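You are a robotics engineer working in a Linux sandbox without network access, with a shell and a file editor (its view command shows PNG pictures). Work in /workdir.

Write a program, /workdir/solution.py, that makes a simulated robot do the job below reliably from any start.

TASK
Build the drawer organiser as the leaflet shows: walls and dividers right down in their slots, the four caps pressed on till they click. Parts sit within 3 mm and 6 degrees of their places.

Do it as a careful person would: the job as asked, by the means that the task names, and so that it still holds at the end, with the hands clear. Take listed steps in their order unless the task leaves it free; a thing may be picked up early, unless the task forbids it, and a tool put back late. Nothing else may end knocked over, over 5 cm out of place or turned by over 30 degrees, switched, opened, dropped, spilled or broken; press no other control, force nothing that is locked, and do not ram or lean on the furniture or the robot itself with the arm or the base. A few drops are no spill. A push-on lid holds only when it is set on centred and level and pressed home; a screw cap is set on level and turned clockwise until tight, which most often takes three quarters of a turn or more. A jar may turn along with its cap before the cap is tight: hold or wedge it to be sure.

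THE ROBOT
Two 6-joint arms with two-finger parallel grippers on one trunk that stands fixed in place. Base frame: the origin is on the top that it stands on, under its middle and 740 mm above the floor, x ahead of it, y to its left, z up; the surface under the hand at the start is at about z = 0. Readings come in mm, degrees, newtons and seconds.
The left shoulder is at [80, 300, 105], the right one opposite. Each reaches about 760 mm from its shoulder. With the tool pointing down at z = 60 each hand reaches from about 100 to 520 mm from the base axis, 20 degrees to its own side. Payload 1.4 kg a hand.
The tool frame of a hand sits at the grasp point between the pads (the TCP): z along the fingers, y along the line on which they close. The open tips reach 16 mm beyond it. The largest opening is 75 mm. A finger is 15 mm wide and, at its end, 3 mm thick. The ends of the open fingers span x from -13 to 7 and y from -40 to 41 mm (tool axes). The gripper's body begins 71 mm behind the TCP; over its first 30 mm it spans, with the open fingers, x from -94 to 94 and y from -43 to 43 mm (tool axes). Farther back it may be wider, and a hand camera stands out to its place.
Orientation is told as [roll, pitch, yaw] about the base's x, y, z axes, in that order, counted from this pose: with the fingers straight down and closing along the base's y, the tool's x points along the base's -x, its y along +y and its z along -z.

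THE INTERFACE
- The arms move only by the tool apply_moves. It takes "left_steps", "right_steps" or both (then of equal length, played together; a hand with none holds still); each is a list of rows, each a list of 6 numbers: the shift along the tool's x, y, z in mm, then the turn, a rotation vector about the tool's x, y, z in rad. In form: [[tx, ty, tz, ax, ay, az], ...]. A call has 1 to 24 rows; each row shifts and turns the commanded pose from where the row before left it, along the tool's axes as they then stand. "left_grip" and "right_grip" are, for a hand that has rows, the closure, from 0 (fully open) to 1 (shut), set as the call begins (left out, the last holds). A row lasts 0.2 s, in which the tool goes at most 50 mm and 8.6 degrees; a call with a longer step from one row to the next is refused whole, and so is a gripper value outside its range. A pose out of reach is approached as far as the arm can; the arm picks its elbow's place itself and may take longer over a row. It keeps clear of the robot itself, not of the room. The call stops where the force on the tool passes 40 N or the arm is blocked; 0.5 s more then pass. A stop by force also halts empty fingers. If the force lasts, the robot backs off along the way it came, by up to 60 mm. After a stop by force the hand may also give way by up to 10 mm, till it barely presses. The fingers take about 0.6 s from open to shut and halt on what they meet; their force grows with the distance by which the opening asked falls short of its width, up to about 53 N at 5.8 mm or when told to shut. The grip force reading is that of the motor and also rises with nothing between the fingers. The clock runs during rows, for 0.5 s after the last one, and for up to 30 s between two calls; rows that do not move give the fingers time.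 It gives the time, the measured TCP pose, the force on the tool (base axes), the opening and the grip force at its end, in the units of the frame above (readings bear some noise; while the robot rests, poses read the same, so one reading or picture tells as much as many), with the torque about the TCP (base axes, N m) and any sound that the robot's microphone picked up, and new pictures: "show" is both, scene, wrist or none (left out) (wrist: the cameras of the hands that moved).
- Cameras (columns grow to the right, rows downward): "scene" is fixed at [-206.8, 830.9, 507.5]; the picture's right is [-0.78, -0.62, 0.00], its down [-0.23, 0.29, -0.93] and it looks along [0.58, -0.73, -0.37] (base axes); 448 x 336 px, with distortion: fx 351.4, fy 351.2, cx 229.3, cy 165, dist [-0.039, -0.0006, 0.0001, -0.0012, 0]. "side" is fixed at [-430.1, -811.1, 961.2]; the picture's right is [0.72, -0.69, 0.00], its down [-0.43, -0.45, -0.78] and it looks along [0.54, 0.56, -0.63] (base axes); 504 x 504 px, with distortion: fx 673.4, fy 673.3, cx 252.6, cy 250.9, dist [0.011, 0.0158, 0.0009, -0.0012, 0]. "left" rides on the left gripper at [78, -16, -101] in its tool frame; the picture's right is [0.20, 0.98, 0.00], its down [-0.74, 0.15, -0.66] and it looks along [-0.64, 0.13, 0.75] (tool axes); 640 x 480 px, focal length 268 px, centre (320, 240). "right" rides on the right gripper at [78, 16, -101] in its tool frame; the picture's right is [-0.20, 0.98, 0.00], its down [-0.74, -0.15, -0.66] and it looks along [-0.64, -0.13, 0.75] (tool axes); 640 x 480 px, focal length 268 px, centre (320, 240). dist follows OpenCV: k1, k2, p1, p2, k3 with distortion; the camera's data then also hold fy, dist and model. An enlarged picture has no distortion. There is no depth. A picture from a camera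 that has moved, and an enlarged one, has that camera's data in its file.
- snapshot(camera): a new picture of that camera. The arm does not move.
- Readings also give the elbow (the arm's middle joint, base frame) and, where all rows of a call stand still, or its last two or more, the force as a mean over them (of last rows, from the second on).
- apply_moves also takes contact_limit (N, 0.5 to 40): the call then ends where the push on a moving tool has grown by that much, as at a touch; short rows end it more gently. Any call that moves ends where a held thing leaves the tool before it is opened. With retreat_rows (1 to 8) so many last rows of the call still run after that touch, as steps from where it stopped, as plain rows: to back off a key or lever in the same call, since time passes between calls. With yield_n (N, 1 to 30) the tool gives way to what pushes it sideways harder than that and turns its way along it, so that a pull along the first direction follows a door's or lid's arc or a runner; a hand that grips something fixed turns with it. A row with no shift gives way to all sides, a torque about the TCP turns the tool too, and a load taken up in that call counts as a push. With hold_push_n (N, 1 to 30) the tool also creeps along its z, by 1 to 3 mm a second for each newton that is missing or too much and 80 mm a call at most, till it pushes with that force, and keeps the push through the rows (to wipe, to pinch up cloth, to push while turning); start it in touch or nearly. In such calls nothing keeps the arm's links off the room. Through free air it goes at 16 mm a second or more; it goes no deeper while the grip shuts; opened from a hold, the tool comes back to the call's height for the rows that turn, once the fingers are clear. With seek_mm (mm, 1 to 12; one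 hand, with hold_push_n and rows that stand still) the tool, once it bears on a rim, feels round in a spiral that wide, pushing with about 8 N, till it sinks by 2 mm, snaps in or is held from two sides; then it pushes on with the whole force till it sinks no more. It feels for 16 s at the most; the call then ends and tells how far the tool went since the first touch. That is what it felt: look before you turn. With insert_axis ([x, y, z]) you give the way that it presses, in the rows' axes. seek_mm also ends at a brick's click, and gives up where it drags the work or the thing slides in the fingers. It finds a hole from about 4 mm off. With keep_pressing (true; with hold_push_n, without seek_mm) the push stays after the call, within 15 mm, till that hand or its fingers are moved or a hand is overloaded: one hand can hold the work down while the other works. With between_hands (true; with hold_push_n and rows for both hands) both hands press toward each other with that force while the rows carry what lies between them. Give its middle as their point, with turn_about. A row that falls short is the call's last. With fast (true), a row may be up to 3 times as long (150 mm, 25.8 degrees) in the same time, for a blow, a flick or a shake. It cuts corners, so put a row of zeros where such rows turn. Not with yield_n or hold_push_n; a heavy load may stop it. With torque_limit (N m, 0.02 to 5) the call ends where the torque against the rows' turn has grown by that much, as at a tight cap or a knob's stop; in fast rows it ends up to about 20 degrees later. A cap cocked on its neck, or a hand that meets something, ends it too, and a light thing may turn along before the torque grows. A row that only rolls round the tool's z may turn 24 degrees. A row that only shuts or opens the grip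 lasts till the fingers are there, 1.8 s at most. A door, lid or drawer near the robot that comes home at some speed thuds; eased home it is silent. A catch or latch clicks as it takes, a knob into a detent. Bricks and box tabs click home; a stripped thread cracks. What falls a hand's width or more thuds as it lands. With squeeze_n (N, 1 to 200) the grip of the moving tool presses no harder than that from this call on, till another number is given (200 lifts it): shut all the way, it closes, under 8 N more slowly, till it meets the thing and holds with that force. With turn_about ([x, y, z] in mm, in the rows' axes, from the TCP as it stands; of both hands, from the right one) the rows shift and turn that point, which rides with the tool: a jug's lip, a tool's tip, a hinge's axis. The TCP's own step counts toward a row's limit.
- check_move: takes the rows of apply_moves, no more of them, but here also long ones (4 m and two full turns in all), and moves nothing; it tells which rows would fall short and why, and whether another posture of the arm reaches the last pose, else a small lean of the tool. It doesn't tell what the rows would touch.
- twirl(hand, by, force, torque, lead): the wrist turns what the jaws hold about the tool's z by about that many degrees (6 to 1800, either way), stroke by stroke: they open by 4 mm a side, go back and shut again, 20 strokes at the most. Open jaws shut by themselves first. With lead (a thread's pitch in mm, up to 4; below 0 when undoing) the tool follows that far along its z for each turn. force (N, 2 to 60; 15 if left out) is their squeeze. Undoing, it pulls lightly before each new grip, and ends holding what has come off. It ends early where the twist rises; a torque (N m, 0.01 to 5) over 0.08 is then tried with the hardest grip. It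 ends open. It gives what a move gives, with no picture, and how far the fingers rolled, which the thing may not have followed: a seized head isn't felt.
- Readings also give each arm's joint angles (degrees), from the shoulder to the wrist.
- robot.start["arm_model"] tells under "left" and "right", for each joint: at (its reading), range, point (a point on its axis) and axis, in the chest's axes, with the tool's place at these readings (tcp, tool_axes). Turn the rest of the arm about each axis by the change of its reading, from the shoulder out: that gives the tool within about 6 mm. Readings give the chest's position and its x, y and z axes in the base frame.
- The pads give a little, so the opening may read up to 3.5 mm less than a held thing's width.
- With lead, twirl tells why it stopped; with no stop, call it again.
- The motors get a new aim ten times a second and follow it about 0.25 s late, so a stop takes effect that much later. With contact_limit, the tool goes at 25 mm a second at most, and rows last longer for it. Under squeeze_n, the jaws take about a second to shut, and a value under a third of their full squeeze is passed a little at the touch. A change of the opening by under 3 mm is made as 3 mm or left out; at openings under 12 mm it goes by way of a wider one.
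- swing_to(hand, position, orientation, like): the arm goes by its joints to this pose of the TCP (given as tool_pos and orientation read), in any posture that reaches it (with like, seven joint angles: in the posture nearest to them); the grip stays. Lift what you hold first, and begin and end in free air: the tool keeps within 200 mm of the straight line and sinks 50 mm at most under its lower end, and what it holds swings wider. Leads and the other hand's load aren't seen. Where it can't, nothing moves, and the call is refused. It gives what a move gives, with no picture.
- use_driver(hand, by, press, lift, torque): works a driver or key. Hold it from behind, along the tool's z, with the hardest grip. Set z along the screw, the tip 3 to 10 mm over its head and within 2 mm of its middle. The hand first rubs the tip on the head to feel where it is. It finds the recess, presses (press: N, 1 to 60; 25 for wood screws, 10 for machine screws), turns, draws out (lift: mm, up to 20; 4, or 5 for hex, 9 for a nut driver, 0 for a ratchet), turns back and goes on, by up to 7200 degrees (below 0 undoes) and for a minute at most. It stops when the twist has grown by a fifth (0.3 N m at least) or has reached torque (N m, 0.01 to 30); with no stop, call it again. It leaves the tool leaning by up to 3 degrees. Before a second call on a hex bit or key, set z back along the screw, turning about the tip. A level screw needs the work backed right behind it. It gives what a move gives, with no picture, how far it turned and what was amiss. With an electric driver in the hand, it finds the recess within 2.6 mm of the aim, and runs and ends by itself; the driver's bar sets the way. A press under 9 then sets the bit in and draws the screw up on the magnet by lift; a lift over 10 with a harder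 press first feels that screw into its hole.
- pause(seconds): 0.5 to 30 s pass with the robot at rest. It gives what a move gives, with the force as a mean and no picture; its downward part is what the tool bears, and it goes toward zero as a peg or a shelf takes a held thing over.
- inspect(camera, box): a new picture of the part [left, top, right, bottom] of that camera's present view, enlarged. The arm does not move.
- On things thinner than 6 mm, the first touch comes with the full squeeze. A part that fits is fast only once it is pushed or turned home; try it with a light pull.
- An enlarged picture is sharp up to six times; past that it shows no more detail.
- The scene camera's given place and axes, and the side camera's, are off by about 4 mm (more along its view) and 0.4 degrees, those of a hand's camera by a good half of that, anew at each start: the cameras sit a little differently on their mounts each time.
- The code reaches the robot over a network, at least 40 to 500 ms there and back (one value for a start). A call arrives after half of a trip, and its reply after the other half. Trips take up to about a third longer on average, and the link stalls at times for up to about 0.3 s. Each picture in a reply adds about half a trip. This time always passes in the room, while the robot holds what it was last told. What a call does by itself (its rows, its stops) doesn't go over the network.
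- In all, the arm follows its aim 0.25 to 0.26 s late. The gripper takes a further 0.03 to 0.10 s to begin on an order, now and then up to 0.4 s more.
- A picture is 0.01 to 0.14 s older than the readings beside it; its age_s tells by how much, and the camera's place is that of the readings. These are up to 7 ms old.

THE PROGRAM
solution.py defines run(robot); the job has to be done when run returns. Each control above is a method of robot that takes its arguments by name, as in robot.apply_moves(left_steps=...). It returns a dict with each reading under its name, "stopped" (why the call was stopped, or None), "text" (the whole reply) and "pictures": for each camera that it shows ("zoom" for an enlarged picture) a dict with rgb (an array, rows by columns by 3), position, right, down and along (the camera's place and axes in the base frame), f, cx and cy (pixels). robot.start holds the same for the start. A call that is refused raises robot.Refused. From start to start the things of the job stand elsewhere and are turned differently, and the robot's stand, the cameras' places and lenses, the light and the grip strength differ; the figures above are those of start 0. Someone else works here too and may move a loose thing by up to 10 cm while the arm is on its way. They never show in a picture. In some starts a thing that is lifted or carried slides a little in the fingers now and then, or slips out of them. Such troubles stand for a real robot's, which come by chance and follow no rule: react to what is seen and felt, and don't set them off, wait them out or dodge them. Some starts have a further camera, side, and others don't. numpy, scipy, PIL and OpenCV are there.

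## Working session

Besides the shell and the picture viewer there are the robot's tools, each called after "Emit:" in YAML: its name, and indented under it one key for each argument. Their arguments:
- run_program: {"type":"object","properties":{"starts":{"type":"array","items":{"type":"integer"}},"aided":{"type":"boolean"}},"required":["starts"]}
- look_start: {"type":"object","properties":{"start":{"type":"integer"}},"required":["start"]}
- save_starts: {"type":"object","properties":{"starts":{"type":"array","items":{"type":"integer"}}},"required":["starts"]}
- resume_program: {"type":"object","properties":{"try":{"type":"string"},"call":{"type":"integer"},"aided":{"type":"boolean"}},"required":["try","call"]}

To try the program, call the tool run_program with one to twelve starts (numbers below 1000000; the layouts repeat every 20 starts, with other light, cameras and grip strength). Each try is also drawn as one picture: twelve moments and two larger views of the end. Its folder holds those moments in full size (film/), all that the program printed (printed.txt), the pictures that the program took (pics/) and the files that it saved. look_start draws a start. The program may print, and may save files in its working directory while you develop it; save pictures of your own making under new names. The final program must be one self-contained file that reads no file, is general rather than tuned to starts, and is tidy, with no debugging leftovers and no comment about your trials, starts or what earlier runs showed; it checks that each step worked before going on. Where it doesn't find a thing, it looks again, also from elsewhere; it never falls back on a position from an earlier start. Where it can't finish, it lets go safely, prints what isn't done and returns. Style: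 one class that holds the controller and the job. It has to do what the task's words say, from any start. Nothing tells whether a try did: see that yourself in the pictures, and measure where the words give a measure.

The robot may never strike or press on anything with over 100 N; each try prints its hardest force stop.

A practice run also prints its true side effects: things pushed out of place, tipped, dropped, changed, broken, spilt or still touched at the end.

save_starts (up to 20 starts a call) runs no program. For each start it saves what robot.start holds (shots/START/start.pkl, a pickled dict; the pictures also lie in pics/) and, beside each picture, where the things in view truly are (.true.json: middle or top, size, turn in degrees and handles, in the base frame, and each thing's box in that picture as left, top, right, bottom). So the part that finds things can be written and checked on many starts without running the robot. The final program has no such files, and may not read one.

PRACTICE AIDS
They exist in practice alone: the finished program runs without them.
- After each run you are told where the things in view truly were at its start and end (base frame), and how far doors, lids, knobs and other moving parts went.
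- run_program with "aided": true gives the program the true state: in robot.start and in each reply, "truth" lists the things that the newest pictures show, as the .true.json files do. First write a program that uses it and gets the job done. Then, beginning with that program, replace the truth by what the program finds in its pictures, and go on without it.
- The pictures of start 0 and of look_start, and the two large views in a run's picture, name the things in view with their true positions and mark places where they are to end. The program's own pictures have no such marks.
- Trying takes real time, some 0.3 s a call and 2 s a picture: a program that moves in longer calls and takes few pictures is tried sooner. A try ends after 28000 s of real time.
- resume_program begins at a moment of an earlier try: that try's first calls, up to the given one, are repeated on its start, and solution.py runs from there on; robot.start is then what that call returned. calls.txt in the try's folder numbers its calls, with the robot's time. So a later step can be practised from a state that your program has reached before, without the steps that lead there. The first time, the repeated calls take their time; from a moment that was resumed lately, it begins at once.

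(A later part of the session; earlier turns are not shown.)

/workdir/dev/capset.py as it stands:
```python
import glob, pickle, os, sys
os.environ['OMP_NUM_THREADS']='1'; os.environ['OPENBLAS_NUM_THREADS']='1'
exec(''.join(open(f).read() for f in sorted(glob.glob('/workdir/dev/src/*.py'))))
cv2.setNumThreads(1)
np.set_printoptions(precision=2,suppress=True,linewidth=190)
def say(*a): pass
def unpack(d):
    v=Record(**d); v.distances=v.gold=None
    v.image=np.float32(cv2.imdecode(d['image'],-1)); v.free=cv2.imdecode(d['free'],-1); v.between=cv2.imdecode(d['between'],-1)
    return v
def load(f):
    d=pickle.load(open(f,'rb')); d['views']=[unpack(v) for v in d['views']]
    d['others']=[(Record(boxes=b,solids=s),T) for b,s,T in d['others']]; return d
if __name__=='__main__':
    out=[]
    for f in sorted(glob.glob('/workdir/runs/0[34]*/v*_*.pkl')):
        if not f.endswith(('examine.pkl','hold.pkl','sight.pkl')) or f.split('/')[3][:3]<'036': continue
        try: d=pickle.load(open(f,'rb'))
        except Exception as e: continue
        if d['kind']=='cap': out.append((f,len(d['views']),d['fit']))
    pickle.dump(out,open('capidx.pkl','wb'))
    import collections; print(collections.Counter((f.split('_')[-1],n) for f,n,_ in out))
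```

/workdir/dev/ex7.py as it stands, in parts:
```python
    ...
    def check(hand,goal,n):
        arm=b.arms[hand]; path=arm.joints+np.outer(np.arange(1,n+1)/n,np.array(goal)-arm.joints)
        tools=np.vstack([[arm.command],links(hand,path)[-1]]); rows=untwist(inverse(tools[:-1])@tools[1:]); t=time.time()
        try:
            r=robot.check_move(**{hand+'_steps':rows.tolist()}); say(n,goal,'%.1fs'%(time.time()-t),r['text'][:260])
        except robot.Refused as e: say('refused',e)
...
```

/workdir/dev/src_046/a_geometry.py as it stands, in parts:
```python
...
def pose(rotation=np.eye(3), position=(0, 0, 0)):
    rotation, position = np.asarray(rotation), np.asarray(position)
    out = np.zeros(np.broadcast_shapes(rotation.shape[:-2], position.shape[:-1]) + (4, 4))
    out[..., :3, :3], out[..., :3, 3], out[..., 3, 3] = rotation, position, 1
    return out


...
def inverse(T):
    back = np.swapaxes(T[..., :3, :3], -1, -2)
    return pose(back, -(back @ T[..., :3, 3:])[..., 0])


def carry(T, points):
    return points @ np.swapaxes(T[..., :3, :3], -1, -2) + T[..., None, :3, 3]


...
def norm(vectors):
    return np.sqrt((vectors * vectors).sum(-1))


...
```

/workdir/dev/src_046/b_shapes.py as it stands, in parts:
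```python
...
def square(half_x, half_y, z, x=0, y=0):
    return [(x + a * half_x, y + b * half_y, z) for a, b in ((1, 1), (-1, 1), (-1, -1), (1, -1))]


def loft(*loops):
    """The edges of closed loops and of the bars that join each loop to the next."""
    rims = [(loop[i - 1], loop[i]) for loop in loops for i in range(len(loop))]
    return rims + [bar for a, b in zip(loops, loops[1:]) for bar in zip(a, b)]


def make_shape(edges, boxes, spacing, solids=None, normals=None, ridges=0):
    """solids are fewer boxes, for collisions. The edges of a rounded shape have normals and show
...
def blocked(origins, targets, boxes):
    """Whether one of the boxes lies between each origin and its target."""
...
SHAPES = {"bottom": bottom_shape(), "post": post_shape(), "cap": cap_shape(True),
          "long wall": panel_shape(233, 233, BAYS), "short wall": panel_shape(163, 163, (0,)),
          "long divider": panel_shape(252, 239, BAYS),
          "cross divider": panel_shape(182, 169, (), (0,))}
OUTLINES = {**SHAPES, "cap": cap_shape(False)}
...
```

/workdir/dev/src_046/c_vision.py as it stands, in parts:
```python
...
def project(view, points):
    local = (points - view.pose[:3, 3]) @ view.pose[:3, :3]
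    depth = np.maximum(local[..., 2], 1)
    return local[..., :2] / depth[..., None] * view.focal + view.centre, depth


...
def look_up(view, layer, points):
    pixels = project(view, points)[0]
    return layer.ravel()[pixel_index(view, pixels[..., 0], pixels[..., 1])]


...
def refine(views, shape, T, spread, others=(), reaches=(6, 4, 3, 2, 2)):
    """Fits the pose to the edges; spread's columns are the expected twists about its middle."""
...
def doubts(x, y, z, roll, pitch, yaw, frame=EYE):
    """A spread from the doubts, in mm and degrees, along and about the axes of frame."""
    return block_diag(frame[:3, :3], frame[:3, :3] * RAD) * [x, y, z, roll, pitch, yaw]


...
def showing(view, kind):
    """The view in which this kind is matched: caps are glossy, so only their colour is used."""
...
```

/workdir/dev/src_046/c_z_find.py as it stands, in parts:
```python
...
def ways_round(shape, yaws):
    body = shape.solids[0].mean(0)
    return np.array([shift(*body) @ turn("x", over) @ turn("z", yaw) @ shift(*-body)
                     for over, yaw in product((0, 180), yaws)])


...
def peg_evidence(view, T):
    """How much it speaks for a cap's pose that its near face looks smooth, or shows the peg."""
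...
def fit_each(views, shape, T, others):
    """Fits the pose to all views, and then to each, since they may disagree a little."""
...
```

Emit:
run_program:
  starts: [290,310,330,350]
  aided: true

```text
start 290: the program ran to its end; ended at 441 s after 233 calls; force stops 0; side effects: none; picture: runs/050_start290/film.png
truly, at the start (base frame, mm): organiser bottom middle [334.0, -109.0, 6.0], turned -169.0 degrees; corner post middle [369.0, 274.0, 21.0], turned -28.0 degrees; corner post middle [430.0, 31.0, 19.0], turned -79.0 degrees; corner post middle [405.0, 174.0, 41.0], turned -90.0 degrees; corner post middle [382.0, 81.0, 41.0], turned 82.0 degrees; long organiser wall middle [248.0, 205.0, 37.0], turned -90.0 degrees; short organiser wall middle [325.0, -311.0, 37.0], turned 0.0 degrees; long organiser wall middle [294.0, 205.0, 37.0], turned -90.0 degrees; short organiser wall middle [325.0, -359.0, 37.0], turned 0.0 degrees; long divider middle [338.0, 205.0, 37.0], turned -90.0 degrees; cross divider middle [325.0, -407.0, 37.0], turned 0.0 degrees; cross divider middle [326.0, -455.0, 37.0], turned 0.0 degrees; cross divider middle [326.0, -503.0, 37.0], turned 0.0 degrees; post cap middle [524.0, 273.0, 9.0], turned -179.0 degrees; post cap middle [382.0, 235.0, 17.0], turned -31.0 degrees; post cap middle [470.0, 174.0, 19.0], turned -90.0 degrees
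truly, at the end (base frame, mm): organiser bottom middle [334.0, -109.0, 6.0], turned -169.0 degrees; corner post middle [369.0, 274.0, 21.0], turned -28.0 degrees; corner post middle [430.0, 31.0, 19.0], turned -79.0 degrees; corner post middle [405.0, 174.0, 41.0], turned -90.0 degrees; corner post middle [382.0, 81.0, 41.0], turned 82.0 degrees; long organiser wall middle [248.0, 205.0, 37.0], turned -90.0 degrees; short organiser wall middle [325.0, -311.0, 37.0], turned 0.0 degrees; long organiser wall middle [294.0, 205.0, 37.0], turned -90.0 degrees; short organiser wall middle [325.0, -359.0, 37.0], turned 0.0 degrees; long divider middle [338.0, 205.0, 37.0], turned -90.0 degrees; cross divider middle [325.0, -407.0, 37.0], turned 0.0 degrees; cross divider middle [326.0, -455.0, 37.0], turned 0.0 degrees; cross divider middle [326.0, -503.0, 37.0], turned 0.0 degrees; post cap middle [524.0, 273.0, 9.0], turned -179.0 degrees; post cap middle [382.0, 235.0, 17.0], turned -31.0 degrees; post cap middle [470.0, 174.0, 19.0], turned -90.0 degrees
failed 0

start 310: the program ran to its end; ended at 467 s after 239 calls; force stops 0; side effects: none; picture: runs/050_start310/film.png
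truly, at the start (base frame, mm): organiser bottom middle [334.0, -109.0, 6.0], turned -169.0 degrees; corner post middle [369.0, 274.0, 21.0], turned -28.0 degrees; corner post middle [430.0, 31.0, 19.0], turned -79.0 degrees; corner post middle [405.0, 174.0, 41.0], turned -90.0 degrees; corner post middle [382.0, 81.0, 41.0], turned 82.0 degrees; long organiser wall middle [248.0, 205.0, 37.0], turned -90.0 degrees; short organiser wall middle [325.0, -311.0, 37.0], turned 0.0 degrees; long organiser wall middle [294.0, 205.0, 37.0], turned -90.0 degrees; short organiser wall middle [325.0, -359.0, 37.0], turned 0.0 degrees; long divider middle [338.0, 205.0, 37.0], turned -90.0 degrees; cross divider middle [325.0, -407.0, 37.0], turned 0.0 degrees; cross divider middle [326.0, -455.0, 37.0], turned 0.0 degrees; cross divider middle [326.0, -503.0, 37.0], turned 0.0 degrees; post cap middle [524.0, 273.0, 9.0], turned -179.0 degrees; post cap middle [382.0, 235.0, 17.0], turned -31.0 degrees; post cap middle [470.0, 174.0, 19.0], turned -90.0 degrees
truly, at the end (base frame, mm): organiser bottom middle [334.0, -109.0, 6.0], turned -169.0 degrees; corner post middle [369.0, 274.0, 21.0], turned -28.0 degrees; corner post middle [430.0, 31.0, 19.0], turned -79.0 degrees; corner post middle [405.0, 174.0, 41.0], turned -90.0 degrees; corner post middle [382.0, 81.0, 41.0], turned 82.0 degrees; long organiser wall middle [248.0, 205.0, 37.0], turned -90.0 degrees; short organiser wall middle [325.0, -311.0, 37.0], turned 0.0 degrees; long organiser wall middle [294.0, 205.0, 37.0], turned -90.0 degrees; short organiser wall middle [325.0, -359.0, 37.0], turned 0.0 degrees; long divider middle [338.0, 205.0, 37.0], turned -90.0 degrees; cross divider middle [325.0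, -407.0, 37.0], turned 0.0 degrees; cross divider middle [326.0, -455.0, 37.0], turned 0.0 degrees; cross divider middle [326.0, -503.0, 37.0], turned 0.0 degrees; post cap middle [524.0, 273.0, 9.0], turned -179.0 degrees; post cap middle [382.0, 235.0, 17.0], turned -31.0 degrees; post cap middle [470.0, 174.0, 19.0], turned -90.0 degrees
failed 0

start 330: the program ran to its end; ended at 467 s after 233 calls; force stops 0; side effects: none; picture: runs/050_start330/film.png
truly, at the start (base frame, mm): organiser bottom middle [334.0, -109.0, 6.0], turned -169.0 degrees; corner post middle [369.0, 274.0, 21.0], turned -28.0 degrees; corner post middle [430.0, 31.0, 19.0], turned -79.0 degrees; corner post middle [405.0, 174.0, 41.0], turned -90.0 degrees; corner post middle [382.0, 81.0, 41.0], turned 82.0 degrees; long organiser wall middle [248.0, 205.0, 37.0], turned -90.0 degrees; short organiser wall middle [325.0, -311.0, 37.0], turned 0.0 degrees; long organiser wall middle [294.0, 205.0, 37.0], turned -90.0 degrees; short organiser wall middle [325.0, -359.0, 37.0], turned 0.0 degrees; long divider middle [338.0, 205.0, 37.0], turned -90.0 degrees; cross divider middle [325.0, -407.0, 37.0], turned 0.0 degrees; cross divider middle [326.0, -455.0, 37.0], turned 0.0 degrees; cross divider middle [326.0, -503.0, 37.0], turned 0.0 degrees; post cap middle [524.0, 273.0, 9.0], turned -179.0 degrees; post cap middle [382.0, 235.0, 17.0], turned -31.0 degrees; post cap middle [470.0, 174.0, 19.0], turned -90.0 degrees
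truly, at the end (base frame, mm): organiser bottom middle [334.0, -109.0, 6.0], turned -169.0 degrees; corner post middle [369.0, 274.0, 21.0], turned -28.0 degrees; corner post middle [430.0, 31.0, 19.0], turned -79.0 degrees; corner post middle [405.0, 174.0, 41.0], turned -90.0 degrees; corner post middle [382.0, 81.0, 41.0], turned 82.0 degrees; long organiser wall middle [248.0, 205.0, 37.0], turned -90.0 degrees; short organiser wall middle [325.0, -311.0, 37.0], turned 0.0 degrees; long organiser wall middle [294.0, 205.0, 37.0], turned -90.0 degrees; short organiser wall middle [325.0, -359.0, 37.0], turned 0.0 degrees; long divider middle [338.0, 205.0, 37.0], turned -90.0 degrees; cross divider middle [325.0, -407.0, 37.0], turned 0.0 degrees; cross divider middle [326.0, -455.0, 37.0], turned 0.0 degrees; cross divider middle [326.0, -503.0, 37.0], turned 0.0 degrees; post cap middle [524.0, 273.0, 9.0], turned -179.0 degrees; post cap middle [382.0, 235.0, 17.0], turned -31.0 degrees; post cap middle [470.0, 174.0, 19.0], turned -90.0 degrees
failed 0

start 350: the program ran to its end; ended at 396 s after 216 calls; force stops 0; side effects: none; picture: runs/050_start350/film.png
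truly, at the start (base frame, mm): organiser bottom middle [334.0, -109.0, 6.0], turned -169.0 degrees; corner post middle [369.0, 274.0, 21.0], turned -28.0 degrees; corner post middle [430.0, 31.0, 19.0], turned -79.0 degrees; corner post middle [405.0, 174.0, 41.0], turned -90.0 degrees; corner post middle [382.0, 81.0, 41.0], turned 82.0 degrees; long organiser wall middle [248.0, 205.0, 37.0], turned -90.0 degrees; short organiser wall middle [325.0, -311.0, 37.0], turned 0.0 degrees; long organiser wall middle [294.0, 205.0, 37.0], turned -90.0 degrees; short organiser wall middle [325.0, -359.0, 37.0], turned 0.0 degrees; long divider middle [338.0, 205.0, 37.0], turned -90.0 degrees; cross divider middle [325.0, -407.0, 37.0], turned 0.0 degrees; cross divider middle [326.0, -455.0, 37.0], turned 0.0 degrees; cross divider middle [326.0, -503.0, 37.0], turned 0.0 degrees; post cap middle [524.0, 273.0, 9.0], turned -179.0 degrees; post cap middle [382.0, 235.0, 17.0], turned -31.0 degrees; post cap middle [470.0, 174.0, 19.0], turned -90.0 degrees
truly, at the end (base frame, mm): organiser bottom middle [334.0, -109.0, 6.0], turned -169.0 degrees; corner post middle [369.0, 274.0, 21.0], turned -28.0 degrees; corner post middle [430.0, 31.0, 19.0], turned -79.0 degrees; corner post middle [405.0, 174.0, 41.0], turned -90.0 degrees; corner post middle [382.0, 81.0, 41.0], turned 82.0 degrees; long organiser wall middle [248.0, 205.0, 37.0], turned -90.0 degrees; short organiser wall middle [325.0, -311.0, 37.0], turned 0.0 degrees; long organiser wall middle [294.0, 205.0, 37.0], turned -90.0 degrees; short organiser wall middle [325.0, -359.0, 37.0], turned 0.0 degrees; long divider middle [338.0, 205.0, 37.0], turned -90.0 degrees; cross divider middle [325.0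, -407.0, 37.0], turned 0.0 degrees; cross divider middle [326.0, -455.0, 37.0], turned 0.0 degrees; cross divider middle [326.0, -503.0, 37.0], turned 0.0 degrees; post cap middle [524.0, 273.0, 9.0], turned -179.0 degrees; post cap middle [382.0, 235.0, 17.0], turned -31.0 degrees; post cap middle [470.0, 174.0, 19.0], turned -90.0 degrees
failed 0
```

```bash
cd /workdir; cp dev/final_048.py solution.py
for s in 290 310 330 350; do echo == $s; grep "examine cap\|^CAP" runs/050_start$s/say.txt; done
```

```text
== 290
examine cap [378.  235.8  24.2] q 0.71 mg 28.87 col 0.76 tilt 138.84
examine cap [525.5 270.6   9.2] q 0.80 mg 123.32 col 0.88 tilt 179.02
examine cap [494.9  95.5  18.7] q 0.73 mg 89.43 col 0.80 tilt 42.21
examine cap [470.6 171.   19.4] q 0.82 mg 119.35 col 0.89 tilt 0.62
CAP loose True [378.  235.8  24.2] [ 0.6 -0.3 -0.8]
CAP loose True [525.5 270.6   9.2] [ 0.  0. -1.]
CAP loose True [494.9  95.5  18.7] [ 0.7 -0.1  0.7]
CAP loose True [470.6 171.   19.4] [ 0. -0.  1.]
== 310
examine cap [378.3 235.9  24.1] q 0.80 mg 19.27 col 0.84 tilt 138.17
examine cap [526.1 269.3   9.7] q 0.78 mg 121.51 col 0.85 tilt 178.09
examine cap [494.7  94.2  17.7] q 0.75 mg 60.41 col 0.86 tilt 41.33
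examine cap [470.6 170.2  18.3] q 0.93 mg 131.44 col 0.91 tilt 1.02
CAP loose False [378.3 235.9  24.1] [ 0.6 -0.3 -0.7]
CAP loose True [526.1 269.3   9.7] [ 0.  0. -1.]
CAP loose True [494.7  94.2  17.7] [ 0.6 -0.1  0.8]
CAP loose True [470.6 170.2  18.3] [ 0. -0.  1.]
== 330
examine cap [383.  233.1  18.2] q 0.79 mg 18.32 col 0.87 tilt 41.03
examine cap [525.8 270.1   9.1] q 0.89 mg 130.62 col 0.86 tilt 178.88
examine cap [470.  170.3  18.7] q 0.93 mg 126.37 col 0.91 tilt 0.29
examine cap [495.1  95.8  16.6] q 0.78 mg 68.29 col 0.83 tilt 41.76
CAP loose False [383.  233.1  18.2] [-0.6  0.3  0.8]
CAP loose True [525.8 270.1   9.1] [-0. -0. -1.]
CAP loose True [470.  170.3  18.7] [-0.  0.  1.]
CAP loose True [495.1  95.8  16.6] [ 0.6 -0.1  0.7]
== 350
examine cap [382.7 233.   16.7] q 0.75 mg 14.06 col 0.80 tilt 41.13
examine cap [525.9 269.8   9.2] q 0.62 mg 118.74 col 0.88 tilt 173.74
examine cap [469.9 170.7  18.3] q 0.83 mg 119.97 col 0.87 tilt 0.80
examine cap [494.7  96.   17.1] q 0.84 mg 57.58 col 0.91 tilt 41.67
CAP loose False [382.7 233.   16.7] [-0.6  0.3  0.8]
CAP loose False [525.9 269.8   9.2] [-0.1 -0.1 -1. ]
CAP loose True [469.9 170.7  18.3] [-0.  0.  1.]
CAP loose True [494.7  96.   17.1] [ 0.6 -0.1  0.7]
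```

```bash
cd /workdir/dev; sed -i "s#runs/0\[34\]\*#runs/0[345]*#" capset.py; python3 capset.py; cat > caplab.py <<'EOF'
exec(open('capset.py').read().split("if __name__")[0])
idx=pickle.load(open('capidx.pkl','rb')); FLIP=ways_round(SHAPES['cap'],(0,))[1]; sh=SHAPES['cap']
body=lambda T: carry(T,np.array([[0,0,4.5]]))[0]
ex=[(f,T) for f,n,T in idx if f.endswith('examine.pkl')]
lay=lambda f:int(f.split('start')[1].split('/')[0])%20
lab={}; import collections; C=collections.Counter()
for f,T in ex:
    mates=[U for g,U in ex if lay(g)==lay(f) and norm(body(U)-body(T))<7 and abs(U[:3,2]@T[:3,2])>.93]
    votes=np.array([np.sign(U[:3,2]@T[:3,2]) for U in mates])
    d=pickle.load(open(f,'rb')); tr=[t for t in d['truth'] or [] if t['name']=='post cap']
    if len(votes)>=3 and abs(votes.mean())>.1: lab[f]=votes.mean()>0; C['vote',lab[f]]+=1
    else: C['none']+=1
    if f in lab and (not lab[f] or votes.mean()<.5): print(f[14:],lay(f),body(T),T[:3,2],votes.mean().round(2),len(votes))
print(C); pickle.dump(lab,open('caplab.pkl','wb'))
EOF
python3 caplab.py
```

```text
Counter({('examine.pkl', 3): 519, ('hold.pkl', 2): 345, ('sight.pkl', 1): 296, ('hold.pkl', 1): 40, ('sight.pkl', 2): 28})
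036_start150/v0142_examine.pkl 10 [380.44 234.65  21.05] [ 0.57 -0.32 -0.76] -0.11 9
037_start170/v0147_examine.pkl 10 [380.31 235.02  20.93] [ 0.58 -0.3  -0.76] -0.11 9
037_start170/v0895_examine.pkl 10 [380.22 234.24  20.45] [-0.57  0.31  0.76] 0.11 9
046_start250/v0186_examine.pkl 10 [380.51 234.09  20.65] [-0.55  0.35  0.76] 0.11 9
046_start250/v0979_examine.pkl 10 [381.23 233.77  20.78] [-0.57  0.33  0.76] 0.11 9
050_start290/v0204_examine.pkl 10 [380.41 234.42  20.99] [ 0.57 -0.33 -0.75] -0.11 9
050_start310/v0209_examine.pkl 10 [380.75 234.48  20.89] [ 0.58 -0.33 -0.75] -0.11 9
050_start330/v0206_examine.pkl 10 [380.51 234.53  21.44] [-0.57  0.33  0.75] 0.11 9
050_start350/v0186_examine.pkl 10 [380.2  234.38  19.92] [-0.58  0.31  0.75] 0.11 9
Counter({('vote', np.True_): 355, 'none': 160, ('vote', np.False_): 4})
```

```bash
cd /workdir/dev; cat > capfeat.py <<'EOF'
exec(open('capset.py').read().split("if __name__")[0])
from multiprocessing import Pool
idx=pickle.load(open('capidx.pkl','rb')); lab=pickle.load(open('caplab.pkl','rb')); FLIP=ways_round(SHAPES['cap'],(0,))[1]; sh=SHAPES['cap']
def one(a):
    f,n,T=a; d=load(f); vs,ot=d['views'],d['others']
    if f in lab and not lab[f]: T=T@FLIP
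    out=[]
    for U in (T,T@FLIP):
        fit=fit_each([showing(v,'cap') for v in vs],OUTLINES['cap'],U,ot)
        out.append([(e.pose,(e.quality-.3)*e.count,e.quality,e.count,peg_evidence(v,e.pose)) for v,e in zip(vs,fit.each)])
    return f,out
if __name__=='__main__':
    with Pool(2) as p: R=dict(p.map(one,[a for a in idx],8))
    pickle.dump(R,open('capfeat.pkl','wb'))
EOF
time python3 capfeat.py; cat > capshow.py <<'EOF'
import pickle, numpy as np
np.set_printoptions(precision=1,suppress=True,linewidth=190)
R=pickle.load(open('capfeat.pkl','rb')); lab=pickle.load(open('caplab.pkl','rb'))
for tag,n in (('examine',3),('hold',2),('hold',1),('sight',1),('sight',2)):
    rows=[]
    for f,(a,b) in R.items():
        if tag in f and len(a)==n and (tag!='examine' or f in lab):
            o=np.array([x[1]-y[1] for x,y in zip(a,b)]); p=np.array([x[4]-y[4] for x,y in zip(a,b)])
            rows.append((o.sum()+p.sum(),f[14:],o,p,np.array([x[2] for x in a])))
    rows.sort(key=lambda r:r[0]); print(tag,n,len(rows),np.percentile([r[0] for r in rows],[0,1,5,25,50]))
    for r in rows[:12 if tag=='examine' else 6]: print('  %.0f'%r[0],*r[1:])
EOF
python3 capshow.py
```

```text
examine 3 359 [-28.2   0.3  48.3  80.3 116.1]
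  -28 050_start290/v0204_examine.pkl [-0.7 -0.  12.4] [-40.   0.   0.] [0.8 0.9 0.7]
  -18 050_start310/v0209_examine.pkl [ 4.7  0.  -0. ] [-32.9  10.7   0. ] [0.8 0.9 0.7]
  -12 036_start150/v0142_examine.pkl [-0.8  5.   2.6] [-18.7   0.    0. ] [0.7 0.6 0.9]
  -1 050_start350/v0186_examine.pkl [ 5.1 -2.4  8. ] [ -6.4   9.  -14.2] [0.6 0.8 0.7]
  1 037_start170/v0147_examine.pkl [ 7.4 -1.3  0.9] [-40.   34.3   0. ] [0.8 0.8 0.5]
  1 046_start250/v0186_examine.pkl [-2.6 -0.   6. ] [-1.9  0.   0. ] [0.9 0.7 0.8]
  16 050_start330/v0206_examine.pkl [ 3.5  0.  -0.1] [ 10.7  31.3 -29.6] [0.7 1.  0.8]
  20 046_start268/v0932_examine.pkl [11.7  3.3  4.9] [0 0 0] [0.6 0.3 0.5]
  20 047_start258/v1143_examine.pkl [ 2.9  6.7 10.6] [0 0 0] [0.5 0.6 0.6]
  34 036_start150/v0148_examine.pkl [ 0.  -2.  -4.3] [ 0. 40.  0.] [0.7 0.8 0.7]
  39 041_start229/v0756_examine.pkl [-1.5 -1.1  1.6] [ 0.  0. 40.] [0.3 0.5 0.7]
  41 043_start237/v0146_examine.pkl [5.  1.6 1.6] [ 0.  32.4  0. ] [0.6 0.8 0.6]
hold 2 345 [-29.3 -20.9  -6.5   5.8  11.8]
  -29 038_start186/v1035_hold.pkl [ 3.1 -3.9] [-28.5   0. ] [0.8 0.9]
  -26 046_start246/v1037_hold.pkl [0.  2.2] [-28.4   0. ] [0.8 0.4]
  -26 047_start269/v1054_hold.pkl [1.6 4.5] [-32.   0.] [0.9 0.6]
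  -23 047_start254/v0823_hold.pkl [0. 5.] [-27.8   0. ] [0.9 0.8]
  -19 047_start269/v1031_hold.pkl [-0.6  2.7] [-20.6   0. ] [0.8 0.6]
  -16 041_start225/v0742_hold.pkl [-0.  -4.1] [-11.5   0. ] [0.9 0.4]
hold 1 40 [-2.  -1.2  0.   6.4 37.6]
  -2 036_start158/v0767_hold.pkl [-2.] [0] [0.8]
  -0 037_start170/v1237_hold.pkl [-0.] [0] [0.7]
  0 043_start237/v0882_hold.pkl [0.] [0] [0.6]
  4 037_start168/v0865_hold.pkl [3.9] [0] [0.3]
  4 041_start222/v0697_hold.pkl [4.2] [0] [0.6]
  5 043_start237/v0905_hold.pkl [4.8] [0] [0.4]
sight 1 296 [-18.8  -1.3   0.   11.3  39.9]
  -19 038_start197/v0927_sight.pkl [-0.] [-18.8] [0.8]
  -16 036_start154/v0734_sight.pkl [0.] [-15.8] [0.9]
  -1 037_start163/v0145_sight.pkl [-1.3] [0] [0.3]
  -1 041_start223/v0155_sight.pkl [-1.3] [0] [0.3]
  -1 038_start186/v0828_sight.pkl [-1.2] [0] [0.3]
  -1 047_start253/v1065_sight.pkl [0.] [-0.8] [0.9]
sight 2 28 [-19.4 -14.2   1.3  33.9  49.9]
  -19 041_start222/v0700_sight.pkl [-0.3  3.9] [-23.   0.] [0.9 0.6]
  -0 041_start228/v0806_sight.pkl [-0. -0.] [0 0] [0.5 0.3]
  4 043_start237/v0889_sight.pkl [-0.5  4.3] [0 0] [0.4 0.6]
  6 037_start168/v0861_sight.pkl [1.3 4.6] [0 0] [0.8 0.3]
  10 041_start228/v0824_sight.pkl [3.9 6.4] [0 0] [0.7 0.5]
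  11 037_start168/v0869_sight.pkl [3.6 7.3] [0 0] [0.7 0.4]
real	0m37.573s
user	1m4.448s
sys	0m9.140s
```

```bash
cd /workdir/dev; cat > capf2.py <<'EOF'
exec(open('capset.py').read().split("if __name__")[0])
from multiprocessing import Pool
R=pickle.load(open('capfeat.pkl','rb')); lab=pickle.load(open('caplab.pkl','rb')); FLIP=ways_round(SHAPES['cap'],(0,))[1]; sh=SHAPES['cap']
PEG=make_shape(loft(square(4,4,0),square(4,4,-6.5),square(3.1,3.1,-8)),sh.boxes,1)
def feats(v,T,ot):
    o={}
    eye=carry(inverse(T),v.pose[None,:3,3])[0]; o['facing']=(eye[2]-4.5)/norm(eye); o['scale']=v.focal/norm(eye)
    fit=refine([v],PEG,T,doubts(.4,.4,.4,.5,.5,.5),ot,(4,3,2)); o['pq']=fit.quality; o['pn']=fit.count
    # area where the peg sticks out
    P=np.array(list(product((-2.6,0,2.6),(-2.6,0,2.6),np.arange(-7,0,1.)))); W=carry(T,P)
    ray=P-eye; ok=look_up(v,v.free,W)>0
    box=np.array([[(-13,-13,-1),(13,13,10)]])
    ok&=~blocked(eye[None],eye+ray*3,box)
    for other,where in ot:
        b=inverse(where); ok&=~blocked(carry(b,v.pose[None,:3,3]),carry(b,W),other.boxes)
    g=(showing(v,'cap').image[...,0]-100)/20
    o['an']=ok.sum(); o['ag']=look_up(v,g,W[ok]).mean() if ok.any() else 0
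    face=np.array(list(product(np.arange(-10,10.1,.5),np.arange(-10,10.1,.5),[9*(o['facing']>0)]))); W=carry(T,face)
    px=np.float32(project(v,W)[0]).reshape(41,41,2)
    o['patch']=np.uint8(cv2.remap(v.image,px,None,cv2.INTER_LINEAR)); o['gold']=np.uint8(255*look_up(v,g*v.free,W).reshape(41,41))
    return o
def one(f):
    d=load(f); a,b=R[f]
    return f,[(feats(v,x[0],d['others']),feats(v,y[0],d['others']),x[1:],y[1:]) for v,x,y in zip(d['views'],a,b)]
if __name__=='__main__':
    fs=[f for f in R if 'examine' not in f or f in lab]
    with Pool(2) as p: F=dict(p.map(one,fs,8))
    pickle.dump(F,open('capf2.pkl','wb'))
EOF
time python3 capf2.py; cat > capshow2.py <<'EOF'
import pickle, numpy as np
np.set_printoptions(precision=2,suppress=True,linewidth=190)
F=pickle.load(open('capf2.pkl','rb'))
V=[(f,i,a,b,x,y) for f,L in F.items() for i,(a,b,x,y) in enumerate(L) if x[1]>.5]
print(len(V))
pc=lambda z:np.percentile(z,[0,1,5,25,50,75,95,99,100]) if len(z) else 0
for lo,hi in ((0,.25),(.25,.45),(.45,.7),(.7,1)):
    t=[a['pq'] for f,i,a,b,x,y in V if lo<-a['facing']<hi and a['pn']>20]; w=[b['pq'] for f,i,a,b,x,y in V if lo<-b['facing']<hi and b['pn']>20]
    print(lo,'true peg',len(t),pc(t)); print(lo,'no peg  ',len(w),pc(w))
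t=[a['ag'] for f,i,a,b,x,y in V if a['an']>8]; w=[b['ag'] for f,i,a,b,x,y in V if b['an']>8]
print('area true',len(t),pc(t)); print('area none',len(w),pc(w))
EOF
python3 capshow2.py
```

```text
1842
0 true peg 41 [0.48 0.5  0.54 0.63 0.76 0.87 0.97 0.98 0.98]
0 no peg   87 [0.   0.   0.01 0.05 0.15 0.24 0.3  0.37 0.46]
0.25 true peg 22 [0.48 0.5  0.55 0.65 0.74 0.83 0.91 0.91 0.91]
0.25 no peg   136 [0.01 0.01 0.01 0.03 0.07 0.12 0.16 0.2  0.27]
0.45 true peg 59 [0.29 0.33 0.42 0.68 0.75 0.82 0.89 0.93 0.95]
0.45 no peg   447 [0.   0.   0.01 0.02 0.04 0.09 0.16 0.19 0.23]
0.7 true peg 87 [0.15 0.23 0.32 0.59 0.72 0.81 0.87 0.9  0.97]
0.7 no peg   757 [0.   0.   0.   0.01 0.03 0.07 0.11 0.14 0.21]
area true 288 [0.   0.08 0.84 0.99 1.   1.   1.   1.   1.  ]
area none 276 [0.   0.   0.   0.   0.   0.   0.11 0.33 0.55]
real	0m27.576s
user	0m46.554s
sys	0m7.193s
```

```bash
cd /workdir/dev; cat > capshow3.py <<'EOF'
import pickle, numpy as np
np.set_printoptions(precision=2,suppress=True,linewidth=190)
F=pickle.load(open('capf2.pkl','rb'))
print(np.percentile([b['pn'] for L in F.values() for a,b,x,y in L if b['facing']<-.45],[1,10,50,90]))
E=lambda o: min(o['pn'],80)*(min(o['pq'],.6)-.3)
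for tag,n in (('examine',3),('hold',2),('hold',1),('sight',1),('sight',2)):
    rows=[]
    for f,L in F.items():
        if tag in f and len(L)==n:
            o=np.array([x[0]-y[0] for a,b,x,y in L]); p=np.array([E(a)-E(b) for a,b,x,y in L])
            rows.append((o.sum()+p.sum(),f[14:],o,p,np.array([x[1] for a,b,x,y in L]),p.sum()))
    rows.sort(key=lambda r:r[0]); print(tag,n,len(rows),np.percentile([r[0] for r in rows],[0,1,5,25,50]),'peg only',np.percentile([r[-1] for r in rows],[0,1,5,25,50]))
    for r in rows[:8 if tag=='examine' else 5]: print('  %.0f'%r[0],*r[1:5])
EOF
python3 capshow3.py; sed -n 126,194p src/b_shapes.py; sed -n 1,69p src/i_insert.py
```

```text
[18.32 77.   84.   91.  ]
examine 3 359 [ 6.99 26.59 51.31 61.93 66.75] peg only [ 2.21 25.64 47.51 58.09 64.3 ]
  7 041_start225/v0797_examine.pkl [-0.13  4.39  0.52] [-5.67  2.39  5.49] [0.43 0.87 0.6 ]
  14 037_start170/v1174_examine.pkl [-4.19 -2.41 -3.24] [ 0.93 -1.25 24.  ] [0.76 0.32 0.51]
  20 038_start185/v0839_examine.pkl [0.43 0.03 1.62] [  5.78 -11.96  24.  ] [0.53 0.64 0.48]
  22 050_start350/v0195_examine.pkl [ 1.21 -0.3  -1.58] [ 2.14  0.88 20.03] [0.55 0.7  0.71]
  30 043_start238/v0129_examine.pkl [-2.78  5.25  0.12] [16.84  2.81  7.4 ] [0.66 0.47 0.53]
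  36 041_start225/v0825_examine.pkl [-2.18  2.64  0.97] [ 18.8   29.73 -13.91] [0.65 0.37 0.3 ]
  45 043_start232/v0200_examine.pkl [-0.06  3.22  0.23] [17.99 10.82 12.59] [0.75 0.89 0.04]
  47 047_start259/v0196_examine.pkl [-0.01 -0.01 -0.  ] [19.48 11.45 15.96] [0.72 0.7  0.94]
hold 2 345 [ 6.61 15.49 24.57 32.59 38.87] peg only [ 9.04 12.28 21.12 28.75 32.81]
  7 036_start158/v0704_hold.pkl [ 6.25 -9.93] [19.35 -9.05] [0.95 0.  ]
  9 038_start195/v0673_hold.pkl [-0.9   0.07] [-11.23  21.08] [0.1  0.02]
  12 038_start197/v0798_hold.pkl [ 6.19 -3.86] [4.07 5.59] [0.74 0.29]
  14 041_start229/v0657_hold.pkl [ 0.04 -1.2 ] [21.66 -6.32] [0.96 0.  ]
  17 038_start180/v0904_hold.pkl [-0.01  0.1 ] [19.04 -1.98] [0.87 0.37]
hold 1 40 [-4.18 -1.57  6.28 20.62 24.  ] peg only [-4.19 -1.58  6.3  19.33 22.66]
  -4 036_start145/v0754_hold.pkl [0.01] [-4.19] [0.87]
  3 046_start260/v0920_hold.pkl [0.] [2.51] [0.86]
  6 038_start180/v0953_hold.pkl [-0.02] [6.5] [0.87]
  10 037_start170/v1237_hold.pkl [-0.01] [9.74] [0.65]
  12 036_start146/v0788_hold.pkl [0.36] [11.49] [0.47]
sight 1 296 [-6.84 -0.03 11.78 18.32 21.39] peg only [-6.43 -0.12 11.36 17.2  20.79]
  -7 038_start183/v0814_sight.pkl [-0.4] [-6.43] [0.36]
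  -3 046_start250/v0906_sight.pkl [1.65] [-4.26] [0.79]
  -1 043_start238/v0817_sight.pkl [1.9] [-2.46] [0.45]
  0 038_start186/v0960_sight.pkl [0.] [0.] [0.]
  5 036_start158/v0826_sight.pkl [1.91] [2.87] [0.43]
sight 2 28 [19.98 20.93 24.41 38.29 43.78] peg only [19.   20.23 23.91 33.59 40.51]
  20 037_start170/v1240_sight.pkl [0.95 0.03] [12.82  6.17] [0.6 0.6]
  23 041_start228/v0806_sight.pkl [-0.05 -0.03] [24.44 -0.88] [0.51 0.3 ]
  26 036_start145/v0762_sight.pkl [1.52 0.05] [16.65  7.92] [0.72 0.64]
  33 038_start195/v0819_sight.pkl [ 4.45 -0.  ] [15.17 13.83] [0.78 0.87]
  36 043_start237/v0889_sight.pkl [-0.51  4.33] [13.7  18.21] [0.38 0.57]
    enter, leave = np.minimum(a, b).max(-1), np.maximum(a, b).min(-1)
    return ((enter < leave) & (enter < 1) & (leave > 0)).any(-1)


def in_sight(shape, index, eyes):
    """Whether these edge points show from the eyes, given in the shape's frame."""
    rays = shape.points[index] - eyes
    facing, along = ((rays * axis[index]).sum(-1) / norm(rays) for axis in (shape.normals, shape.directions))
    free = ~blocked(eyes, eyes + rays * (2 if shape.normals.any() else 1), shape.boxes)
    return (np.abs(along) < .97) & np.where(shape.ridges[index], facing < -.8 * np.abs(1 - along ** 2) ** .5,
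                                            free & (np.abs(facing) < .21))


def sphere_points(count):
    z = 1 - (2 * np.arange(count) + 1) / count
    angle = np.arange(count) * np.pi * (3 - 5 ** .5)
    return np.c_[np.sqrt(1 - z * z) * np.cos(angle), np.sqrt(1 - z * z) * np.sin(angle), z]


COMPASS = sphere_points(300)


def sight_table(shape):
    """A thinned set of the shape's edge points, and which of them show from each COMPASS way."""
    if shape.sight is None:
        pick = np.random.default_rng(0).permutation(len(shape.points))[:440 if shape.normals.any() else 240]
        eyes = shape.middle + COMPASS * max(250, 2 * shape.radius)
        shows = in_sight(shape, pick, eyes[:, None])
        shape.sight = np.float32(shape.points[pick]), np.float32(shape.directions[pick]), shows
    return shape.sight


BAYS = (-70.2, -16, 45.8)
SHAPES = {"bottom": bottom_shape(), "post": post_shape(), "cap": cap_shape(True),
          "long wall": panel_shape(233, 233, BAYS), "short wall": panel_shape(163, 163, (0,)),
          "long divider": panel_shape(252, 239, BAYS),
          "cross divider": panel_shape(182, 169, (), (0,))}
OUTLINES = {**SHAPES, "cap": cap_shape(False)}

# The two racks, each with the panels that it is loaded with.
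RACKS = [(rack_shape(132, -78, 211, (-46, 0, 46), 102, (111, 176)),
          [(kind, shift(0, y, 9.3)) for kind, y in zip(2 * ["long wall"] + ["long divider"], (-46, 0, 46))]),
         (rack_shape(114, -119, 119, (-96, -48, 0, 48, 96), 57),
          [(kind, shift(0, y, 9.3)) for kind, y in zip(2 * ["short wall"] + 3 * ["cross divider"],
                                                       (96, 48, 0, -48, -96))])]

# The leaflet's leaning face, and the stand as a whole; both from the middle of its foot.
SHEET = make_shape(loft([(x, y * .4695, y * .883) for x, y, _ in square(212.5, 152.5, 0, 0, 152.5)]),
                   [[(-212, 0, 0), (212, 1, 1)]], 8)
STAND = block_shape(*([(-215, y * .4695 - 3, 0), (215, 200, y * .883 + 10)] for y in range(0, 305, 12)))

# Each kind's places in the bottom's frame, and the turns that leave it as it is.
CORNERS = [shift(x, y, 12) @ turn("z", 180 + 90 * i) for i, (x, y, _) in enumerate(square(123, 88, 0))]
PLACES = {"post": CORNERS,
          "long wall": [shift(0, y, 12) for y in (-88, 88)],
          "short wall": [shift(x, 0, 12) @ turn("z", 90) for x in (-123, 123)],
          "long divider": [shift(0, 0, 12)],
          "cross divider": [shift(x, 0, 12) @ turn("z", 90) for x in BAYS],
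          "cap": [shift(z=55) @ corner for corner in CORNERS]}
ALIKE = {kind: turn("z", np.arange(0, 360, step)) for kind, step in (
    ("post", 360), ("long wall", 360), ("short wall", 180), ("long divider", 360),
    ("cross divider", 180), ("cap", 90))}
SMALL = ("post", "cap")
STEPS = (("post",), ("long wall", "short wall"), ("long divider",), ("cross divider",), ("cap",))

# The heights over its seat at which a part has to find a mouth, and its lowest points.
MOUTHS = {"post": (9,), "cap": (8,), **{kind: (55, 27.5) for kind in PLACES if kind not in SMALL}}
FEET = {kind: np.array([(0, 0, -MOUTHS[kind][0])] if kind in SMALL else
                       [(x, 0, 0) for x in SHAPES[kind].solids[0, :, 0]]) for kind in PLACES}

    # -----------------------------------------------------------------------------------------
    # Putting a held part in its place

    def feet(self, hand, place):
        """How far the held part's feet are from their seats, in the place's axes."""
        part = self.arms[hand].part
        now = inverse(self.bottom() @ place) @ self.tool(hand) @ part.hold
        return carry(now, FEET[part.kind]) - FEET[part.kind]

    def enter(self, hand, place, height, aside):
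        """Tries once to get past the mouth at this height; walls lean in with one edge first."""
        part = self.arms[hand].part
        mouth = self.bottom() @ place @ shift(*aside, height)
        feet, back = carry(part.hold, FEET[part.kind]), inverse(part.hold)
        leaning = "wall" in part.kind and height == MOUTHS[part.kind][0]
        if leaning:
            def at(side, degrees, ahead, z):
                return (mouth @ shift(0, side * (3 + ahead), z) @ turn("x", -side * degrees)
                        @ shift(y=-3 * side) @ back)

            side = max((1, -1), key=lambda side: self.leeway(hand, at(side, LEAN, 0, 0)))
            over = at(side, LEAN, -2.5, 4)
            stages = [(at(side, LEAN, -2.5, -5), 0, 4), (at(side, LEAN, 3, -6), 0, 4),
                      (at(side, 0, 3, -7), 0, 5), (at(side, 0, 0, -12), 0, 3)]
        else:
            over = shift(z=3.5) @ mouth @ back
            stages = [(shift(z=-2) @ mouth @ back, 0, 3), (shift(z=-10) @ mouth @ back, 0, 3)]
        if not self.line(hand, shift(z=1) @ over, pace=6):
            return False
        self.settle(hand, over, feet, 1 if leaning else .6)
        say("over", self.feet(hand, place))
        if norm(self.miss(hand, over, feet)[:, :2]).max() > 6:
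            return False
        self.press(hand, stages, feet.mean(0))
        say("in", self.robot.n, self.feet(hand, place))
        return self.feet(hand, place)[:, 2].max() < height - (3.8 if part.kind in SMALL else 6.5)

    def lower(self, hand, place, goal):
        """Lowers the part in its slot step by step; returns whether it got down to this height."""
        part = self.arms[hand].part
        seat, point = self.bottom() @ place, carry(part.hold, FEET[part.kind]).mean(0)
        lowest, stuck = np.inf, 0
        while stuck < 2:
            feet = self.feet(hand, place)
            say("lower", self.robot.n, feet, stuck)
            if feet[:, 2].max() < goal + 3.5:
                return True
            if np.abs(feet[:, :2]).max() > 6 or np.ptp(feet[:, 2]) > 7:
                return False
            height = feet[:, 2].mean()
            stuck, lowest = (0, height) if height < lowest - 4.5 else (stuck + 1, lowest)
            step = seat @ shift(z=max(height - 11, goal or -4))
            if not self.press(hand, [(step @ inverse(part.hold), 0, 4)], point):
                return False
        return False

    def insert(self, hand, place, attempt):
        """Takes the held part through each mouth down to its seat; returns whether it is there."""
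        mouths = MOUTHS[self.arms[hand].part.kind]
        for height, below in zip(mouths, (*mouths[1:], None)):
            for aside in np.roll(DITHER, -3 * attempt, 0)[:3 if height < mouths[0] else 2]:
                if self.enter(hand, place, height, aside):
                    break
            else:
                return False
            if not self.lower(hand, place, below + 6 if below else 0):
                return False
        return True
```

```bash
cd /workdir/dev; grep -n "DITHER =" -A1 src/*.py; grep -n "^def apart" -A5 src/d_grasps.py; sed -n 1,12p src/e_state.py; sed -n 36,58p src/f_motion.py; sed -n 100,199p src/f_motion.py; sed -n 352,379p src/j_job.py; python3 - <<'EOF'
import glob,re,numpy as np
zs=[];tips=[]
for f in sorted(glob.glob('/workdir/runs/04[1367]*/say.txt')):
    L=open(f).read().split('\n'); cap=False; n=0
    for i,l in enumerate(L):
        if l.startswith('PLAN'): cap=' cap ' in l
        if cap and l.startswith('in '):
            z=float(l.replace(']','').split()[-1]); zs.append(z)
        if cap and l.startswith('tip'): n+=1
    tips.append(n)
print(np.histogram(zs,np.arange(-3,11,1.))); print(np.bincount(tips))
EOF
```

```text
src/d_grasps.py:192:DITHER = np.array([(0, 0), (1.3, 0), (-1.3, 0), (0, 0), (0, 1.3), (0, -1.3),
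src/d_grasps.py-193-                   (0, 0), (-1.6, 1), (1.6, -1), (0, 0), (-1.6, -1), (1.6, 1)])
155:def apart(shape, A, B):
156-    """The farthest that a point of the shape lies apart in two poses."""
157-    return norm(carry(A, shape.points) - carry(B, shape.points)).max(-1)
158-
159-
160-GRASPS = {kind: make_grasps(kind) for kind in PLACES}


def make_part(kind, T, state="loose"):
    """state is loose, held, placed or lost; hold is the part's pose in the tool's frame, and
    place that in the bottom's."""
    return Record(kind=kind, shape=SHAPES[kind], pose=T, state=state, hold=None, place=None,
                  sure=True, checked=False, sought=False, clicked=False, failures=0, pushes=0)


class Builder:
    """Keeps track of the arms and the parts, and does the job."""

        return self.send(hand, links(hand, np.clip(joints, JOINT_LOW, JOINT_HIGH))[-1], **options)

    def allowed(self, hand, joints):
        """Whether the robot, which keeps clear of itself, would follow this path of joint angles."""
        marks = joints[::-max(2, len(joints) // 24 + 1)][::-1]
        path = np.vstack([[self.arms[hand].command], links(hand, marks)[-1]])
        rows = untwist(inverse(path[:-1]) @ path[1:]).tolist()
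        try:
            return "fall short" not in self.robot.check_move(**{hand + "_steps": rows})["text"]
        except self.robot.Refused:
            return False

    def line(self, hand, goal, pace=15, **options):
        """Moves the tool straight to goal, by pace mm a row."""
        start = self.tool(hand)
        step = untwist(inverse(start) @ goal)
        count = int(max(norm(step[:3]), 200 * norm(step[3:])) / pace) + 1
        tools = start @ twist(np.outer(np.arange(1, count + 1) / count, step))
        joints = self.joints_for(hand, tools)
        joints += FRICTION * np.tanh((joints - self.arms[hand].joints) / .3)
        reached = np.cumprod(self.leeway(hand, tools) > min(0, self.leeway(hand, start)) - 3) > 0
        return reached[0] and self.send_joints(hand, joints[reached], **options) and reached[-1]

                          np.c_[carry(frames[-1], spheres[:, :3]), spheres[:, 3]]])

    def ways(self, hand, goal):
        """Paths of joint angles to goal, the plainest first: they leave and arrive from above or
        along the fingers, go back by the way that the arm came, or make random detours."""
        arm, raised, back = self.arms[hand], np.outer((0, 7, 15, 26), -np.eye(6)[1]), shift(z=(-50, -110))
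        starts, goals = (np.vstack([end + raised, solve_joints(hand, links(hand, end)[-1] @ back)])
                         for end in (arm.joints, goal))
        plans = [[starts[a], goals[b]] for a, b in sorted(product(range(6), repeat=2), key=sum)]
        plans += [[*arm.way_back, end] for end in goals]
        for scatter in self.random.uniform(1, 3, 150):
            a, b = (self.random.choice(ends[1:]) + self.random.normal(size=6) * [2, 3, 5, 5, 3, 3] * scatter
                    for ends in (starts, goals))
            between = (a + b) / 2 + self.random.normal(size=6) * [12, 8, 12, 12, 12, 25] + raised[1]
            plans.append([a, between, b])
        for plan in plans:
            path = [arm.joints]
            for corner in (*np.clip(plan, JOINT_LOW, JOINT_HIGH), goal):
                step = corner - path[-1]
                count = int(np.abs(step * [1.6, 1.6, 1.3, 1, 1, .7]).max() / 1.5) + 1
                path.extend(path[-1] + np.outer(np.arange(1, count + 1) / count, step))
            yield np.array(path[1:])

    def route(self, hand, goal, opening):
        """A path to goal that keeps clear of everything known and that the robot allows, or None."""
        start, room, other = self.arms[hand].joints, self.room(), self.body(OTHER[hand])
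        spheres = self.bulk(hand, max(opening, self.arms[hand].opening))
        errors, foot = self.joint_errors(hand, goal), self.foot(hand)
        wrist = np.array([(0, 0, z, 45) for z in (0, 40, 80)])
        forearm = np.array([(0, 0, z, 42) for z in np.linspace(0, FOREARM, 7)])

        def gaps(joints):
            frames = links(hand, joints + errors)
            tools = foot @ frames[-1]
            return tools, np.c_[
                (carry(tools, spheres[:, :3])[..., 2] - spheres[:, 3]).min(1),
                np.minimum(clearance(room, tools, spheres, enough=20),
                           clearance(room, foot @ frames[4], wrist, enough=20)),
                np.minimum(sphere_gaps(other, tools, spheres), sphere_gaps(other, foot @ frames[2], forearm)),
                unfolded(hand, frames[-1])]

        def free(path, floor):
            """Near its ends, a path may be as tight as they are."""
            tools, gap = gaps(path)
            away = norm(tools[:, None, :3, 3] - ends[:, :3, 3]) + 2 * angle_between(tools[:, None], ends)
            tight = end_gaps - 1.5 + np.maximum(away - 60, 0)[..., None] * [.4, .2, .2, .2]
            return (gap >= np.minimum([floor, 16, 16, 10], tight.min(1))).all()

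        ends, end_gaps = gaps(np.array([start, goal]))
        paths = (path for floor in (CLUTTER + 18, 0) for path in self.ways(hand, goal)
                 if free(path[::6], floor) and free(path, floor))
        path = next((path for path in islice(paths, 60) if self.allowed(hand, path)), None)
        if path is None: say("NO ROUTE", self.robot.n, hand, start, goal, end_gaps)  # dev
        return path

    def travel(self, hand, goal, opening=None):
        """Goes to these joint angles by a free path; the other arm makes way if it is empty."""
        arm, other = self.arms[hand], OTHER[hand]
        if np.abs(goal - REST * MIRROR[hand]).max() > 1 and not self.arms[other].part:
            if not self.rest(other) and self.rest(hand):
                self.rest(other)
        leeway = self.leeway(hand, self.tool(hand, goal))
        path = self.route(hand, goal, opening or arm.opening) if leeway > -1 else None
        if path is None:
            arm.setbacks.append(self.tool(hand, goal))
            return False
        arm.way_back, marks = path[:len(path) // 2:-8], [0]
        for index in range(len(path)):
            ramp = min(len(marks), 1 + (len(path) - index) // 3, 5)
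            if index - marks[-1] >= ramp or index == len(path) - 1:
                marks.append(index)
        # Fingers that still reach round something don't move until they are away from it.
        late = opening is not None and any(
            clearance(self.room(), self.tool(hand)[None], hand_spheres(hand, width))[0] < 6
            for width in (opening, arm.opening))
        if not self.send_joints(hand, path[marks[1:]], still=1, opening=None if late else opening):
            return False
        if late:
            self.send(hand, still=3, opening=opening)
        # Clear of their stops, what the joints miss by beyond friction is an error in the reckoned command.
        if leeway > 4:
            arm.command = links(hand, arm.joints - .85 * np.clip(arm.joints - goal, -.7, .7))[-1]
        return True

    def rest(self, hand):
        """Takes the arm out of the way; returns whether it is."""
        goal = REST * MIRROR[hand]
        return np.abs(self.arms[hand].joints - goal).max() < 3 or self.travel(hand, goal)

    def press(self, hand, stages, point, **options):
        """Goes through stages of (pose, force, rows), leaning on the soft joints so as to push
        down with each force at point, which is given in the tool's frame."""
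        path = [solve_joints(hand, self.arms[hand].command)]
        for goal, force, rows in stages:
            aim = self.joints_for(hand, goal)
            aim += FRICTION * np.tanh((aim - self.arms[hand].joints) / .3)
            levers = jacobian(self.frames(hand, aim), carry(goal, point[None])[0])[:3] / RAD / 1000
            step = aim + levers[2] * -force / STIFFNESS - path[-1]
            path.extend(path[-1] + np.outer(np.arange(1, rows + 1) / rows, step))
        return self.send_joints(hand, path[1:], **options)
            costs.append(sum(min(self.plan(self.all_of(kind, "loose")[0], place).cost, 50)
                             for kind in ("long wall", "long divider") for place in PLACES[kind]))
        say("direction", np.array(costs))
        self.state[-1] += 180 * (costs[0] < costs[1])

    def in_the_way(self):
        """The loose parts that lie where the organiser is to stand, or too near to be gripped later."""
        site, parts = make_room([(SITE, self.bottom())]), []
        for part in self.parts:
            if part.state == "loose" and part.failures < 5 and not self.in_rack(part):
                gap = clearance(site, part.pose[None], dots(part.shape), False)[0]
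                if gap < 4 or (gap < 35 and part.kind == "cap" and np.isinf(
                        self.grip_costs(part, part.pose[None], self.room(part, built=True))).all()):
                    parts.append(part)
        return parts

    def move_aside(self, part):
        """Takes a part that isn't needed yet to a free spot."""
        costs = self.grip_costs(part, part.pose[None], self.room(part))[:, 0]
        costs += self.random.uniform(0, 2, costs.shape) * part.failures
        side, grasp = np.unravel_index(costs.argmin(), costs.shape)
        hand, failures = list(SIDE)[side], part.failures
        say("ASIDE", self.robot.n, part.kind, part.pose[:3, 3], float(costs.min()))
        if np.isinf(costs.min()):
            self.nudge(part)
        elif self.pick_up(hand, part, GRASPS[part.kind].poses[grasp]):
            self.lay_down(hand)
        part.sure, part.failures = False, failures + 1
(array([  0,   0,   0,   4, 104,  30,   7,   4,   0,   1,  22,  27,   8]), array([-3., -2., -1.,  0.,  1.,  2.,  3.,  4.,  5.,  6.,  7.,  8.,  9.,
       10.]))
[ 4  0  0  0 32  2  2]
```

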